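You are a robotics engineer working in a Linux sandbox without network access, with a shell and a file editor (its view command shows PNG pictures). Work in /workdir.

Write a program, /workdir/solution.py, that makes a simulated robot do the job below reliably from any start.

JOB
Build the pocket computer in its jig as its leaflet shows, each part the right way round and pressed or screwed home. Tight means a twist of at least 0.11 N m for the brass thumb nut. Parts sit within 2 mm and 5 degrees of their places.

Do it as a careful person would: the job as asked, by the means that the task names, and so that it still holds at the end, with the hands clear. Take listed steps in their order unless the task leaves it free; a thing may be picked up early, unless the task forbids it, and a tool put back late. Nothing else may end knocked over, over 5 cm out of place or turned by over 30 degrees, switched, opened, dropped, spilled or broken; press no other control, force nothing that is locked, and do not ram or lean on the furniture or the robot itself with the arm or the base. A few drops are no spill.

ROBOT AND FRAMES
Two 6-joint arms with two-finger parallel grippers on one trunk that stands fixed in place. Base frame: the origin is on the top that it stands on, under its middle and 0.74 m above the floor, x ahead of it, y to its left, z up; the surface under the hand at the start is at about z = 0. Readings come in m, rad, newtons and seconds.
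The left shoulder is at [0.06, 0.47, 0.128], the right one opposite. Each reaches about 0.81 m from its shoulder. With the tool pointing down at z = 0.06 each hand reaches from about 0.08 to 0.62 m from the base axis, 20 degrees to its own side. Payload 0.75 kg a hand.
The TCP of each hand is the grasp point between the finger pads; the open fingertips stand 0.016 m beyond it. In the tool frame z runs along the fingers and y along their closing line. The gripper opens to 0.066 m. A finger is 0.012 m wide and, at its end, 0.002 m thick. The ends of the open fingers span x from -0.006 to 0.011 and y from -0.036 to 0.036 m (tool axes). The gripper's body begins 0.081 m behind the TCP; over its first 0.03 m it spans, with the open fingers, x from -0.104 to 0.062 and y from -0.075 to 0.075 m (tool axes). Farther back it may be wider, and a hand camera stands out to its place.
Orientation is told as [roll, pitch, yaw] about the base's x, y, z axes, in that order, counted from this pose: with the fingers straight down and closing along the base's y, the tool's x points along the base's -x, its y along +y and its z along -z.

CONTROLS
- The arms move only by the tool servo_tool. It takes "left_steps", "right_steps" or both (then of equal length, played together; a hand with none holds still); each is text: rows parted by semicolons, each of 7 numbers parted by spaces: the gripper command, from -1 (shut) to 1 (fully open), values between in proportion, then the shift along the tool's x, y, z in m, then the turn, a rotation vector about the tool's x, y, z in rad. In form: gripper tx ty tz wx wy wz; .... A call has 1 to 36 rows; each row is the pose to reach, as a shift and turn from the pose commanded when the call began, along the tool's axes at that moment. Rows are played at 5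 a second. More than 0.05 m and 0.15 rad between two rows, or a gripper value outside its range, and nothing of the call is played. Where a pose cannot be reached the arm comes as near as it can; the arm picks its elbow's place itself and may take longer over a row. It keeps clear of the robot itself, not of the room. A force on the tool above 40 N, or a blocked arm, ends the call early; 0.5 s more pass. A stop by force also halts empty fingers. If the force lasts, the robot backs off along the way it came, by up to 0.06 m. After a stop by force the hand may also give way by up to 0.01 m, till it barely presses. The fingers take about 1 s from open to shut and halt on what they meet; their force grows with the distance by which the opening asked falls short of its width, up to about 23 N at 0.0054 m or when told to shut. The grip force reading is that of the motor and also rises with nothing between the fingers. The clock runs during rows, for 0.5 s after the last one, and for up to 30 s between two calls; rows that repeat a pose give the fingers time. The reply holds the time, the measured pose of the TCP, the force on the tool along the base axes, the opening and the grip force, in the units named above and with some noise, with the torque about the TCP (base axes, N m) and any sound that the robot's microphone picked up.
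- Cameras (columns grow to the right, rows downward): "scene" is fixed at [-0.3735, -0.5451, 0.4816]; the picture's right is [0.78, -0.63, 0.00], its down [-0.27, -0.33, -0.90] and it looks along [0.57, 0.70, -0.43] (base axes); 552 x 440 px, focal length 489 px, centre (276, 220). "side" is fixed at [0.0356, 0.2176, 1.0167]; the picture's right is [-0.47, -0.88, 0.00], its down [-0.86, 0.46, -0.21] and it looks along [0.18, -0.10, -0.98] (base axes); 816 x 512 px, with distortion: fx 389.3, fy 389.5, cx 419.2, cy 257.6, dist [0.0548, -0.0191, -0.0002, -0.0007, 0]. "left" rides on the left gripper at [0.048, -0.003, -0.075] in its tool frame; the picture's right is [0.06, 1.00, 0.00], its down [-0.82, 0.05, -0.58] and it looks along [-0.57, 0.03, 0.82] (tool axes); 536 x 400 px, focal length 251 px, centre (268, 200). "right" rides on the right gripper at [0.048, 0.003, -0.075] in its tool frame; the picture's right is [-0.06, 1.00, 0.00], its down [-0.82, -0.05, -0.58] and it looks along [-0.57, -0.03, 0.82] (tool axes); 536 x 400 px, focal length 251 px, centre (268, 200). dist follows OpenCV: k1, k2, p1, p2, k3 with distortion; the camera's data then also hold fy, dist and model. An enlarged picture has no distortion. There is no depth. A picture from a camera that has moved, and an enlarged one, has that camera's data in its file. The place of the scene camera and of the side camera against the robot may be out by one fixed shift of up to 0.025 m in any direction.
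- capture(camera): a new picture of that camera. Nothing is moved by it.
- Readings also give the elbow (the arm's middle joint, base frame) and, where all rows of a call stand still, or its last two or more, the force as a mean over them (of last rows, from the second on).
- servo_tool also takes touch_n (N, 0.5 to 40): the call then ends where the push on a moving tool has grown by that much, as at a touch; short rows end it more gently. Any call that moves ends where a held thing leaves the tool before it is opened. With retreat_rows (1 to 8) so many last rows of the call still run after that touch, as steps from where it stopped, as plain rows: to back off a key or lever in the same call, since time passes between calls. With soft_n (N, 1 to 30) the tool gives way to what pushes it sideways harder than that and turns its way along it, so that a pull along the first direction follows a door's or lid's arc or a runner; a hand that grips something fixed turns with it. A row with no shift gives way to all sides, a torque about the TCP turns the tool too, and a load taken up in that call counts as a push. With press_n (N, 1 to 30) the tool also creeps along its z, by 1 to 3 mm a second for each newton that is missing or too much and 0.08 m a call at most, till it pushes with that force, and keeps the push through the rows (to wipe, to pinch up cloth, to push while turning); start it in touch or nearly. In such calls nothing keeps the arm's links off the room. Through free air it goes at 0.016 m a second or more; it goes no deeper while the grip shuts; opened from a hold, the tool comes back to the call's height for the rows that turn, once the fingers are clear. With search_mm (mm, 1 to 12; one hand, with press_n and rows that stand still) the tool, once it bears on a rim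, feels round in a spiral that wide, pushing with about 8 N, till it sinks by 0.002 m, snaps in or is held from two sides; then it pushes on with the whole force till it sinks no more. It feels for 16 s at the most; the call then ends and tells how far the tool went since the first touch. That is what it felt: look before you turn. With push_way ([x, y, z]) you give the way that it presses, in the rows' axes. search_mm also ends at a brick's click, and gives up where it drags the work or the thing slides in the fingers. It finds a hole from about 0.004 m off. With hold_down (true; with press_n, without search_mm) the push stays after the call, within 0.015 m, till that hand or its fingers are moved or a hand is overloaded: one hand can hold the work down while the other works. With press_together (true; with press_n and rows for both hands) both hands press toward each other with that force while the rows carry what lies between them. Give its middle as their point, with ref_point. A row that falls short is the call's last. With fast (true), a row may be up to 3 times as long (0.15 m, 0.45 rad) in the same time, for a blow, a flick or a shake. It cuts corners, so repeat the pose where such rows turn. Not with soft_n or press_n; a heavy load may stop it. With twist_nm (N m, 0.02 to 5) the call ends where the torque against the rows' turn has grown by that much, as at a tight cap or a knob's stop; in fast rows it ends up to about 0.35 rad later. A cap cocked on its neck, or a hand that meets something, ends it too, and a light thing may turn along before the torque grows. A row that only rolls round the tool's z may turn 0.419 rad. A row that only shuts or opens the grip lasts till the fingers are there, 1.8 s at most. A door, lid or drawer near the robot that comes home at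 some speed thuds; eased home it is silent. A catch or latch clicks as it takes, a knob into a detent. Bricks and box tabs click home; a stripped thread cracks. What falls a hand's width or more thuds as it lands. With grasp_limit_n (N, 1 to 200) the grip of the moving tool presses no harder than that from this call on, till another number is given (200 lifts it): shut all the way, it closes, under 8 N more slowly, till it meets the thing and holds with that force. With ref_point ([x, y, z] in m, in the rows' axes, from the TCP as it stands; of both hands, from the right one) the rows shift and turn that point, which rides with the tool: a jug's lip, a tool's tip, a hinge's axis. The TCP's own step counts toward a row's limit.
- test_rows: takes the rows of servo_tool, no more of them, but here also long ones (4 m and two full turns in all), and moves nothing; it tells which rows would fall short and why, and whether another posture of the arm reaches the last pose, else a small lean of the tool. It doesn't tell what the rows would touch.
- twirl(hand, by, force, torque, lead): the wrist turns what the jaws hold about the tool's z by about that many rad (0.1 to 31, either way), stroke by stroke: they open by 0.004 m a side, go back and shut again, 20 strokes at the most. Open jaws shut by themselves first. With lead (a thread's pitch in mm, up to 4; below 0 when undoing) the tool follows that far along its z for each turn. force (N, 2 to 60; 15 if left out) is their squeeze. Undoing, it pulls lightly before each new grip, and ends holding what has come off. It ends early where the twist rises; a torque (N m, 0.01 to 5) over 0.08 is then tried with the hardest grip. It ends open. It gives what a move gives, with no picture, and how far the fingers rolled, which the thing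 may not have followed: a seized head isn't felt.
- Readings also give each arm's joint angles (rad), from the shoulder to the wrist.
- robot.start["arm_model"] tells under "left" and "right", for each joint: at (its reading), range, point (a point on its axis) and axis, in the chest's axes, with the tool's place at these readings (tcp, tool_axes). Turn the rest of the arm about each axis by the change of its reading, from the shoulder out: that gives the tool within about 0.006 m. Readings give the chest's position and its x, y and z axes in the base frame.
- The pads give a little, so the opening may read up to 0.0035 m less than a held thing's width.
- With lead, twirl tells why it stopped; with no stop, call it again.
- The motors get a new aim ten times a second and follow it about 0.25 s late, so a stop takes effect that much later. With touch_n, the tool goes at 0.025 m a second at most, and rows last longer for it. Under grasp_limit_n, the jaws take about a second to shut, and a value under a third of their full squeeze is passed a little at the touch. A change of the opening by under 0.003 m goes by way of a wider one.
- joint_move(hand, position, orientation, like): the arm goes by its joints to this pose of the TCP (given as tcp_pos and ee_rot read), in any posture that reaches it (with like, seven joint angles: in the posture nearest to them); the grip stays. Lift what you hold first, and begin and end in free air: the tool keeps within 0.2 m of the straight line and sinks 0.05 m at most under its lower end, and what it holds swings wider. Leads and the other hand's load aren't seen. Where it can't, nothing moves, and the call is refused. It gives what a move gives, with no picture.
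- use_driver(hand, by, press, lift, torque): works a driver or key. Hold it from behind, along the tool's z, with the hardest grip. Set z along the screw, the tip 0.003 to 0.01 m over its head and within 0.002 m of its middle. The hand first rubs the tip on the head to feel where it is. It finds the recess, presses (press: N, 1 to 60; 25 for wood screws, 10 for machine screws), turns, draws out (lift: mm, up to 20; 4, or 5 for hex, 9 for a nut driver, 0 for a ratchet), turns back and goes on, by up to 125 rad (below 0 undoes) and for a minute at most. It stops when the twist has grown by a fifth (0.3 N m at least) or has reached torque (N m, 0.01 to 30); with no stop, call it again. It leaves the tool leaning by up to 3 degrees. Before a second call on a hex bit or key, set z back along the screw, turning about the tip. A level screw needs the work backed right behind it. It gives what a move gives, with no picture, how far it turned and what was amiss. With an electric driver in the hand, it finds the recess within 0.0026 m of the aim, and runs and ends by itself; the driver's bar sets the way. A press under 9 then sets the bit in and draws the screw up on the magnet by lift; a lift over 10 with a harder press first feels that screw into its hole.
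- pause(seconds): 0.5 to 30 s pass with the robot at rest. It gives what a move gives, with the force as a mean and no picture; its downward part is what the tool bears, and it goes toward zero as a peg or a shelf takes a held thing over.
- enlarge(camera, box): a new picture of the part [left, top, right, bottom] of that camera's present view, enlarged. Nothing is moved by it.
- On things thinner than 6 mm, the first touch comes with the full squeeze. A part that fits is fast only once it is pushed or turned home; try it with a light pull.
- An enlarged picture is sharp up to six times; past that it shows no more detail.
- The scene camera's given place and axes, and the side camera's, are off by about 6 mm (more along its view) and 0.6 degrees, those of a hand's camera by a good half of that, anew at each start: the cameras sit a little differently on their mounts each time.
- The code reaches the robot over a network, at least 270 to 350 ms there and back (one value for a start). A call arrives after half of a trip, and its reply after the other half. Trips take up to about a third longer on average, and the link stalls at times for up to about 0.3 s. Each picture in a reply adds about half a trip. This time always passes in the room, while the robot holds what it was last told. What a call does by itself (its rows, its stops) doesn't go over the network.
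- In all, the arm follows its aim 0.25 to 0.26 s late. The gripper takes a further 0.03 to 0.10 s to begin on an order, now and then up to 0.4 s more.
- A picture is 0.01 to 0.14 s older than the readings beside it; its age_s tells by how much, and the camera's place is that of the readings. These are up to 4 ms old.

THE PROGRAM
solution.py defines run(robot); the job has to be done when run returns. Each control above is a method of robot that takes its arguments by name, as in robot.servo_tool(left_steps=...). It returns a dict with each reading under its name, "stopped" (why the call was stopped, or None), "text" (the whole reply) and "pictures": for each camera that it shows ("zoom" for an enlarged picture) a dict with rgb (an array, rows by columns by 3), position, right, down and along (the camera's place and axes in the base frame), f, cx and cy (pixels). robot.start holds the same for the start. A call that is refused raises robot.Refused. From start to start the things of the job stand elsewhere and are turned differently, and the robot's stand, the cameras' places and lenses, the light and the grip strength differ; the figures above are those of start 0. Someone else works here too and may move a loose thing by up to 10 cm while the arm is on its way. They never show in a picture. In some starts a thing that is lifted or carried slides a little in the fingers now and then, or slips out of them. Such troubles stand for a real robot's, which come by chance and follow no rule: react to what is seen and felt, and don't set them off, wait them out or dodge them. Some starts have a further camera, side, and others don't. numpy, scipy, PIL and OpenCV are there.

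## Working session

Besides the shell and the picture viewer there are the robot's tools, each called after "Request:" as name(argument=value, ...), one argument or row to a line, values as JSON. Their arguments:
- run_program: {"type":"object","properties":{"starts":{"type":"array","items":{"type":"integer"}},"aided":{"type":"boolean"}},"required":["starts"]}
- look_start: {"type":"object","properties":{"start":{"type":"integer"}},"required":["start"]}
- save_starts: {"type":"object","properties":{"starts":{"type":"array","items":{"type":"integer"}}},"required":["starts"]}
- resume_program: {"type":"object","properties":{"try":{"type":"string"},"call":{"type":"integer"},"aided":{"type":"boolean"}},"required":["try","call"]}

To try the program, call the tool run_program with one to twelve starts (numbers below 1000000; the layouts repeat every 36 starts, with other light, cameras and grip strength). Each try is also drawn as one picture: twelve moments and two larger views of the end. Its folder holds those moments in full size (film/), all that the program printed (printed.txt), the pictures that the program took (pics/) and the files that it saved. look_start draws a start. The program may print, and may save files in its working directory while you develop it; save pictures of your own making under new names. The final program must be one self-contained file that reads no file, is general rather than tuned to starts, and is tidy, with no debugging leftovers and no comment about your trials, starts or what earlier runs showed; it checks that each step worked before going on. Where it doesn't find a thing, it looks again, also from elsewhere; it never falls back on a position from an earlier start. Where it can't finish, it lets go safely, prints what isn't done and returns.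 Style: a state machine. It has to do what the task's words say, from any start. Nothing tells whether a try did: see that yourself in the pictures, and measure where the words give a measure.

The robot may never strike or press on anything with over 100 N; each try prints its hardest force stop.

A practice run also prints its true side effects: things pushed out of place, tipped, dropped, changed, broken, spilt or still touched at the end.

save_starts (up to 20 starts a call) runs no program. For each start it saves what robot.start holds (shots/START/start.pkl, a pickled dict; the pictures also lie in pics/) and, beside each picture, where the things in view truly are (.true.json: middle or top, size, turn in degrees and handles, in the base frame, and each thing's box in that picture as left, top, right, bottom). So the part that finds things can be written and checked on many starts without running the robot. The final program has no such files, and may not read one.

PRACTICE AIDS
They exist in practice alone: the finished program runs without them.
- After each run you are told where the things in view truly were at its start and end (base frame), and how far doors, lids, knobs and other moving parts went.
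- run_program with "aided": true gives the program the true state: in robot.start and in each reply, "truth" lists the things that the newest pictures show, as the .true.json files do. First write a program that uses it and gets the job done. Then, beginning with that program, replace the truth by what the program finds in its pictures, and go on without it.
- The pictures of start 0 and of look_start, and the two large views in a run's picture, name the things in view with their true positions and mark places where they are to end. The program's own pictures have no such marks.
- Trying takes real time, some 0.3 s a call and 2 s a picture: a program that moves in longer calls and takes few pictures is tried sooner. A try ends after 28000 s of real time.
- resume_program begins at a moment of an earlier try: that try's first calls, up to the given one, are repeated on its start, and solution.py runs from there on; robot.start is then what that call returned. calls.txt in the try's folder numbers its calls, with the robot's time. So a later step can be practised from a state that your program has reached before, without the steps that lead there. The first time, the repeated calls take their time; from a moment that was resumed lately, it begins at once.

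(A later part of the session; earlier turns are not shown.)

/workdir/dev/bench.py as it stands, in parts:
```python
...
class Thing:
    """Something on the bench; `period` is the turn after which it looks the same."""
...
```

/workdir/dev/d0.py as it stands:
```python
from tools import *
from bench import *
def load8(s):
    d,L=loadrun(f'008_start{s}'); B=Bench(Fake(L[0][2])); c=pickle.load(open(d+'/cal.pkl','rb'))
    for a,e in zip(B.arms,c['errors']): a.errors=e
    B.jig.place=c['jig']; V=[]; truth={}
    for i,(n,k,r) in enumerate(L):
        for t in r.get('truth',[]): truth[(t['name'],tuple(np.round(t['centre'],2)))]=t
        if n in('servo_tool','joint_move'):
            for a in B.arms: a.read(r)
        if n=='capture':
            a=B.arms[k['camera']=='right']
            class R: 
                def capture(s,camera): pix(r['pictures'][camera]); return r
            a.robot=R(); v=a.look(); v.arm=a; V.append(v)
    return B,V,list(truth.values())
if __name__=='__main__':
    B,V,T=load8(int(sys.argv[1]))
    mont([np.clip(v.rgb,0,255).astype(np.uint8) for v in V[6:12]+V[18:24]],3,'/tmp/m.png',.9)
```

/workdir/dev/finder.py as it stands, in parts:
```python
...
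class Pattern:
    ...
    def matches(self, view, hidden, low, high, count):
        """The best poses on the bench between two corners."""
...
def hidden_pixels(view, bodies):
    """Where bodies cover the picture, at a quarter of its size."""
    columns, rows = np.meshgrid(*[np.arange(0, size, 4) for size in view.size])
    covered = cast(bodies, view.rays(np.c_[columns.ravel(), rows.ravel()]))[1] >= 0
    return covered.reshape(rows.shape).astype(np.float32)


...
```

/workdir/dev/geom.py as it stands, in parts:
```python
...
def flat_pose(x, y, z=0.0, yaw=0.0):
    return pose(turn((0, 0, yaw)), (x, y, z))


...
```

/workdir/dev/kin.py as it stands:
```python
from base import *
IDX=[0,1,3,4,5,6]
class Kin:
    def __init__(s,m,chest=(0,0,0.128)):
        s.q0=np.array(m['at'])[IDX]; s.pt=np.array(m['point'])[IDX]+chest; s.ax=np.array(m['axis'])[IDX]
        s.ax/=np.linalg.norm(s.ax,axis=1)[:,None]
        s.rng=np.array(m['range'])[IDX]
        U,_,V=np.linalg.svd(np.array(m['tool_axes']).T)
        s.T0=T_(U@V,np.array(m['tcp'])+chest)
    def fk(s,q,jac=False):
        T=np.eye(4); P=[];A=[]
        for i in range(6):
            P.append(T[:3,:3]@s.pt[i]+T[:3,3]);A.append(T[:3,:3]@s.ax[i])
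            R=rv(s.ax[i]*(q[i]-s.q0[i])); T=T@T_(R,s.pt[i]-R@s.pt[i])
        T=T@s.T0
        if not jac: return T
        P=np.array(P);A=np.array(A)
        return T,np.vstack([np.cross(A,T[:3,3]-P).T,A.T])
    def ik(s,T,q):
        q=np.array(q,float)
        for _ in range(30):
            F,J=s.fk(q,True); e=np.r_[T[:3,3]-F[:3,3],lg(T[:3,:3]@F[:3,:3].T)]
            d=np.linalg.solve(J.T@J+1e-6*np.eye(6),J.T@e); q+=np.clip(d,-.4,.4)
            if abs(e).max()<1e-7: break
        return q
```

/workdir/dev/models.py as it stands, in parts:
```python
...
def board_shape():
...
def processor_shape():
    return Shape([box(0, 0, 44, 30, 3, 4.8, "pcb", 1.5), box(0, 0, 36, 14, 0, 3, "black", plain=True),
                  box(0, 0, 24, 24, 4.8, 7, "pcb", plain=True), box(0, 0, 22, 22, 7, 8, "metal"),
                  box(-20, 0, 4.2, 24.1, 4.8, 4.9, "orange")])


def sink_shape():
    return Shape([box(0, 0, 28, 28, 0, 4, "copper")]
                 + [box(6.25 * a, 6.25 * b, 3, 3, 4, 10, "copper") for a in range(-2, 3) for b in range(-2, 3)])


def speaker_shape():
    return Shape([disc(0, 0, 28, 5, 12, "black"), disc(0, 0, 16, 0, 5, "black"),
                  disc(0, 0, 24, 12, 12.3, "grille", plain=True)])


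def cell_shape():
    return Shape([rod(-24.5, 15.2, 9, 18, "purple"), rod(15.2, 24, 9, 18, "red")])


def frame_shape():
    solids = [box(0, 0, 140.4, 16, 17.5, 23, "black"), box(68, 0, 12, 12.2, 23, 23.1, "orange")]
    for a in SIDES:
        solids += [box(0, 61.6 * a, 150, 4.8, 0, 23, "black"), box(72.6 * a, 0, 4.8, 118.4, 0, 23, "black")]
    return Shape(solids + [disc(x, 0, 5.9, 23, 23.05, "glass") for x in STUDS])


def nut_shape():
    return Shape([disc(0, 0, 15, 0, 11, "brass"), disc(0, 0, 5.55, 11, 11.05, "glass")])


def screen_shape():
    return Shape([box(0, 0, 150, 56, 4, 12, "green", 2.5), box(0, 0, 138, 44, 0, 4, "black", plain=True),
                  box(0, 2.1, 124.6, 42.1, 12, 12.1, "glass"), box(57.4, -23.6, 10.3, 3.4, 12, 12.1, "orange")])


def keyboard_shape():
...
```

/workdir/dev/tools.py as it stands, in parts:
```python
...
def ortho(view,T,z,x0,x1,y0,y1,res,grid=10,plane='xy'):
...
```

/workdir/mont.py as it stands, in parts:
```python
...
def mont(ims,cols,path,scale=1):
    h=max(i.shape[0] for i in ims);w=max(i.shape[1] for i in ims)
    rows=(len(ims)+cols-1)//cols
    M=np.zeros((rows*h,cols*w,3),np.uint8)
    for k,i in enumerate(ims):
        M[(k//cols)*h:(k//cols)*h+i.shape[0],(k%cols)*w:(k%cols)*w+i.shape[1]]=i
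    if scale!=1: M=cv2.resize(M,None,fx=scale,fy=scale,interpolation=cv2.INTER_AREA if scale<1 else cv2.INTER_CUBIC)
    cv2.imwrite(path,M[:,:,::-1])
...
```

```bash
cd /workdir/dev; cat > d3.py <<'E'
from d0 import *
P=math.pi
parts=[Thing('main board',board_shape()),Thing('processor module',processor_shape()),Thing('copper heat sink',sink_shape(),P/2),Thing('round speaker',speaker_shape(),.01),
 Thing('lithium cell',cell_shape()),Thing('middle frame',frame_shape()),Thing('brass thumb nut',nut_shape(),.01),Thing('screen unit',screen_shape()),Thing('keyboard unit',keyboard_shape())]
if __name__=='__main__':
  for s in map(int,sys.argv[1:]):
    B,V,T=load8(s); t=[t for t in T if t['name']=='pocket computer leaflet'][0]
    LP=flat_pose(t['centre'][0],t['centre'][1],0,t['yaw']*DEG)@flat_pose(0,-.0995)
    V=V[6:12]+V[18:24]
    for v in V:
        v.others=[v.fingers,(B.leaflet.shape,inv(v.place)@LP),(B.jig.shape,inv(v.place)@B.jig.place)]; v.hidden=hidden_pixels(v,v.others)
    for p in parts:
        t0=time.time(); C=[]
        for i,v in enumerate(V):
            c=v.place[:2,3]
            C+=[(sc,i,pl) for sc,pl in p.pattern.matches(v,v.hidden,np.maximum(c-.28,(-.08,-.5)),np.minimum(c+.28,(.62,.5)),2)]
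        t1=time.time()-t0
        tr=np.array([t['centre'][:2] for t in T if t['name']==p.name])
        good=[(round(float(sc),2)) for sc,i,pl in C if norm(tr-pl[:2,3],axis=1).min()<.02]
        bad=sorted([(round(float(sc),2),*np.round(pl[:2,3],2).tolist()) for sc,i,pl in C if norm(tr-pl[:2,3],axis=1).min()>=.02])[::-1][:2]
        print(s,p.name,f'{t1:.1f}s',sorted(good)[::-1],bad)
E
python d3.py 0 21 14
```

```text
0 main board 2.9s [0.89, 0.83] [(0.73, 0.31, -0.22), (0.73, 0.3, -0.22)]
0 processor module 3.7s [0.9, 0.89, 0.87] [(0.77, 0.39, -0.22), (0.77, 0.39, -0.22)]
0 copper heat sink 0.8s [0.9, 0.77, 0.74, 0.65] [(0.7, 0.28, -0.01), (0.68, 0.28, -0.01)]
0 round speaker 0.3s [0.98, 0.98] [(0.89, 0.01, 0.05), (0.89, -0.0, 0.05)]
0 lithium cell 2.8s [0.92, 0.87, 0.87, 0.86, 0.85, 0.8] [(0.66, 0.16, -0.29), (0.66, 0.16, -0.29)]
0 middle frame 5.5s [0.86, 0.79] [(0.65, 0.12, 0.29), (0.64, 0.62, -0.17)]
0 brass thumb nut 0.4s [0.79, 0.79, 0.79, 0.78, 0.78, 0.75, 0.66] [(0.73, 0.25, -0.3), (0.73, 0.24, -0.31)]
0 screen unit 4.1s [0.9, 0.81, 0.8] [(0.63, 0.38, 0.28), (0.62, 0.41, 0.39)]
0 keyboard unit 4.1s [0.85, 0.72, 0.69] [(0.71, 0.62, -0.35), (0.71, 0.46, -0.21)]
21 main board 2.8s [0.86, 0.69] [(0.74, 0.05, -0.28), (0.69, 0.15, -0.29)]
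21 processor module 3.5s [0.89, 0.88] [(0.75, 0.56, -0.19), (0.73, 0.56, -0.19)]
21 copper heat sink 0.7s [0.94, 0.8, 0.73, 0.72] [(0.71, 0.14, -0.23), (0.7, 0.25, -0.47)]
21 round speaker 0.3s [0.97, 0.96] [(0.9, -0.0, 0.04), (0.89, 0.17, 0.19)]
21 lithium cell 2.7s [0.93, 0.93, 0.92, 0.91, 0.76, 0.72, 0.67] [(0.67, 0.45, -0.08), (0.66, 0.46, -0.06)]
21 middle frame 5.1s [0.85, 0.85, 0.76] [(0.67, 0.1, 0.23), (0.63, 0.2, 0.22)]
21 brass thumb nut 0.3s [0.81, 0.8, 0.78, 0.78, 0.72, 0.65] [(0.73, 0.25, -0.45), (0.73, 0.25, -0.45)]
21 screen unit 3.9s [0.91, 0.88, 0.81] [(0.65, 0.35, 0.25), (0.64, 0.36, 0.25)]
21 keyboard unit 3.9s [0.87, 0.85, 0.83] [(0.74, 0.39, -0.3), (0.73, 0.43, -0.28)]
14 main board 2.6s [0.8, 0.77] [(0.74, 0.04, -0.2), (0.71, 0.06, -0.2)]
14 processor module 3.3s [0.88, 0.73] [(0.76, 0.08, -0.32), (0.73, 0.39, -0.22)]
14 copper heat sink 0.7s [0.95, 0.91, 0.89, 0.73, 0.7, 0.69] [(0.71, 0.17, -0.36), (0.7, 0.26, -0.25)]
14 round speaker 0.3s [0.97, 0.97, 0.96] [(0.9, -0.0, 0.04), (0.89, -0.05, 0.16)]
14 lithium cell 2.5s [0.95, 0.95, 0.85, 0.73, 0.73, 0.66] [(0.72, 0.29, -0.07), (0.65, 0.29, -0.07)]
14 middle frame 5.1s [0.87, 0.63] [(0.68, 0.0, 0.13), (0.65, 0.59, -0.18)]
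14 brass thumb nut 0.3s [0.8, 0.8, 0.8, 0.79, 0.79, 0.67, 0.66, 0.64] [(0.64, 0.06, 0.24), (0.6, 0.37, -0.14)]
14 screen unit 3.8s [0.92, 0.89, 0.88] [(0.64, 0.14, 0.45), (0.64, 0.13, 0.44)]
14 keyboard unit 3.8s [0.85, 0.83, 0.73] [(0.74, 0.33, -0.31), (0.73, 0.37, -0.33)]
```

```bash
cd /workdir/dev; cp old/k1.py .; python k1.py | cut -c1-400 | head -16; python k1.py | tail -32 | cut -c1-1500; rm k1.py
cat > d4.py <<'E'
from d0 import *
ims=[]
for s,k in ((21,9),(21,10),(1,9),(0,9),(4,9),(4,21)):
    B,V,T=load8(s); v=V[k]; ims.append(ortho(v,inv(v.place)@B.jig.place,4,-110,110,90,170,3.4,grid=20))
mont(ims,2,'/tmp/m.png')
E
python d4.py; head -30 ../runs/008_start0/calls.txt | cut -c1-200
```

```text
7 left
  j 0 sag,band [-0.12  2.54] sd 3.44  tau [-0.01 -0.06] sd 0.355 K -23.0
  j 1 sag,band [-19.5   10.09] sd 6.4  tau [-0.4  -0.47] sd 0.288 K -46.0
  j 2 sag,band [-8.52  7.58] sd 8.12  tau [-0.1   2.62] sd 0.447 K 346.0
  j 3 sag,band [1.1  2.02] sd 3.08  tau [ 0.01 -0.02] sd 0.16 K -9.0
  j 4 sag,band [-0.    0.69] sd 4.92  tau [-0.15 -1.51] sd 1.242 K -2203.0
  j 5 sag,band [1.98 4.48] sd 4.22  tau [0.   0.08] sd 0.024 K 18.0
7 right
  j 0 sag,band [-0.36  3.73] sd 2.7  tau [0.01 0.09] sd 0.367 K 24.0
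  j 1 sag,band [-18.59  10.23] sd 5.26  tau [-0.54 -0.5 ] sd 0.317 K -49.0
  j 2 sag,band [-10.36   8.85] sd 6.05  tau [-0.25  2.68] sd 0.384 K 302.0
  j 3 sag,band [-0.43  3.53] sd 2.77  tau [-0.05 -0.  ] sd 0.112 K -0.0
  j 4 sag,band [-0.02  3.09] sd 4.54  tau [ 0.41 -1.46] sd 1.5 K -475.0
  j 5 sag,band [0.06 6.16] sd 4.09  tau [0.  0.1] sd 0.029 K 16.0
13 left
  j 0 sag,band [-0.08  4.6 ] sd 3.41  tau [ 0.02 -0.  ] sd 0.385 K -0.0
  j 4 sag,band [-0.02  3.09] sd 4.54  tau [ 0.41 -1.46] sd 1.5 K -475.0
  j 5 sag,band [0.06 6.16] sd 4.09  tau [0.  0.1] sd 0.029 K 16.0
13 left
  j 0 sag,band [-0.08  4.6 ] sd 3.41  tau [ 0.02 -0.  ] sd 0.385 K -0.0
  j 1 sag,band [-18.34   9.99] sd 6.87  tau [-0.42 -0.37] sd 0.383 K -37.0
  j 2 sag,band [-12.02   7.18] sd 11.07  tau [-0.12  2.5 ] sd 0.407 K 348.0
  j 3 sag,band [0.6  3.01] sd 2.47  tau [ 0.02 -0.01] sd 0.153 K -3.0
  j 4 sag,band [0.78 2.57] sd 6.35  tau [-0.23 -1.33] sd 1.192 K -517.0
  j 5 sag,band [1.9  6.03] sd 3.96  tau [0.01 0.09] sd 0.031 K 15.0
13 right
  j 0 sag,band [-0.68  3.63] sd 2.71  tau [0.05 0.06] sd 0.428 K 16.0
  j 1 sag,band [-17.86   9.9 ] sd 5.76  tau [-0.57 -0.43] sd 0.504 K -43.0
  j 2 sag,band [-9.5   6.64] sd 6.9  tau [-0.17  2.81] sd 0.465 K 424.0
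  j 3 sag,band [1.23 4.08] sd 2.72  tau [-0.03  0.02] sd 0.1 K 4.0
  j 4 sag,band [-0.1   1.78] sd 5.19  tau [ 0.44 -1.61] sd 1.524 K -906.0
  j 5 sag,band [0.26 5.87] sd 3.62  tau [-0.    0.11] sd 0.031 K 19.0
26 left
  j 0 sag,band [0.23 3.3 ] sd 2.49  tau [ 0.02 -0.09] sd 0.402 K -28.0
  j 1 sag,band [-18.48  10.82] sd 5.52  tau [-0.42 -0.63] sd 0.294 K -59.0
  j 2 sag,band [-10.29   9.64] sd 6.26  tau [-0.15  2.94] sd 0.456 K 305.0
  j 3 sag,band [0.94 2.99] sd 2.23  tau [ 0.01 -0.02] sd 0.174 K -6.0
  j 4 sag,band [0.6  2.09] sd 5.11  tau [-0.22 -1.64] sd 1.338 K -786.0
  j 5 sag,band [0.59 6.13] sd 1.9  tau [-0.   0.1] sd 0.027 K 16.0
26 right
  j 0 sag,band [-0.44  2.12] sd 1.98  tau [0.07 0.09] sd 0.42 K 41.0
  j 1 sag,band [-18.25   9.95] sd 6.04  tau [-0.6  -0.66] sd 0.44 K -67.0
  j 2 sag,band [-11.23   8.86] sd 6.88  tau [-0.3   2.98] sd 0.477 K 336.0
  j 3 sag,band [-0.64  3.39] sd 2.11  tau [-0.04  0.  ] sd 0.097 K 1.0
  j 4 sag,band [0.41 1.96] sd 4.48  tau [ 0.38 -1.62] sd 1.581 K -828.0
  j 5 sag,band [0.12 5.82] sd 1.87  tau [0.01 0.1 ] sd 0.025 K 17.0
4.82 times; it has an f, cx and cy of its own
{'at': [0.96377, 0.58818, 0.0, 0.76917, 0.00192, 1.80903, 0.95452], 'range': [[-3.05433, 3.05433], [-1.81514, 1.22173], [0.0, 0.0], [0.03491, 3.10669], [-3.05433, 3.05433], [-1.8326, 2.19911], [-3.05433, 3.05433]], 'point': [[0.06, 0.47, -0.048], [0.06, 0.47, 0.0], [0.06, 0.47, 0.0], [0.1832, 0.2926, 0.2166], [0.2947, 0.1321, 0.259], [0.3505, 0.0518, 0.2802], [0.3488, 0.0538, 0.1755]], 'axis': [[0.0, 0.0, -1.0], [0.8213, 0.5705, 0.0], [0.0, 0.0, 0.0], [0.8213, 0.5705, 0.0], [-0.5575, 0.8027, -0.212], [0.8215, 0.5701, -0.0018], [0.0156, -0.0193, 0.9997]], 'slides': [False, False, False, False, False, False, False], 'tcp': [0.3474, 0.0557, 0.0805], 'tool_axes':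 [[-0.9999, 0.0087, 0.0149], [0.009, 0.9998, 0.0191], [-0.0148, 0.0193, -0.9997]]}
1 1.0 s joint_move
2 2.0 s joint_move
3 5.5 s servo_tool
4 8.8 s servo_tool
5 9.2 s capture
6 13.7 s servo_tool
7 14.1 s capture
8 18.6 s servo_tool
9 19.0 s capture
10 23.1 s servo_tool
11 23.5 s capture
12 28.3 s servo_tool
13 28.7 s capture
14 33.3 s servo_tool
15 33.7 s capture
16 37.6 s servo_tool
17 38.0 s capture
18 40.9 s servo_tool
19 41.2 s capture
20 44.1 s servo_tool
21 44.5 s capture
22 47.3 s servo_tool
23 47.7 s capture
24 50.5 s servo_tool
25 50.9 s capture
26 53.4 s servo_tool
27 53.7 s capture
28 57.3 s servo_tool
29 61.7 s servo_tool
30 62.1 s capture
```

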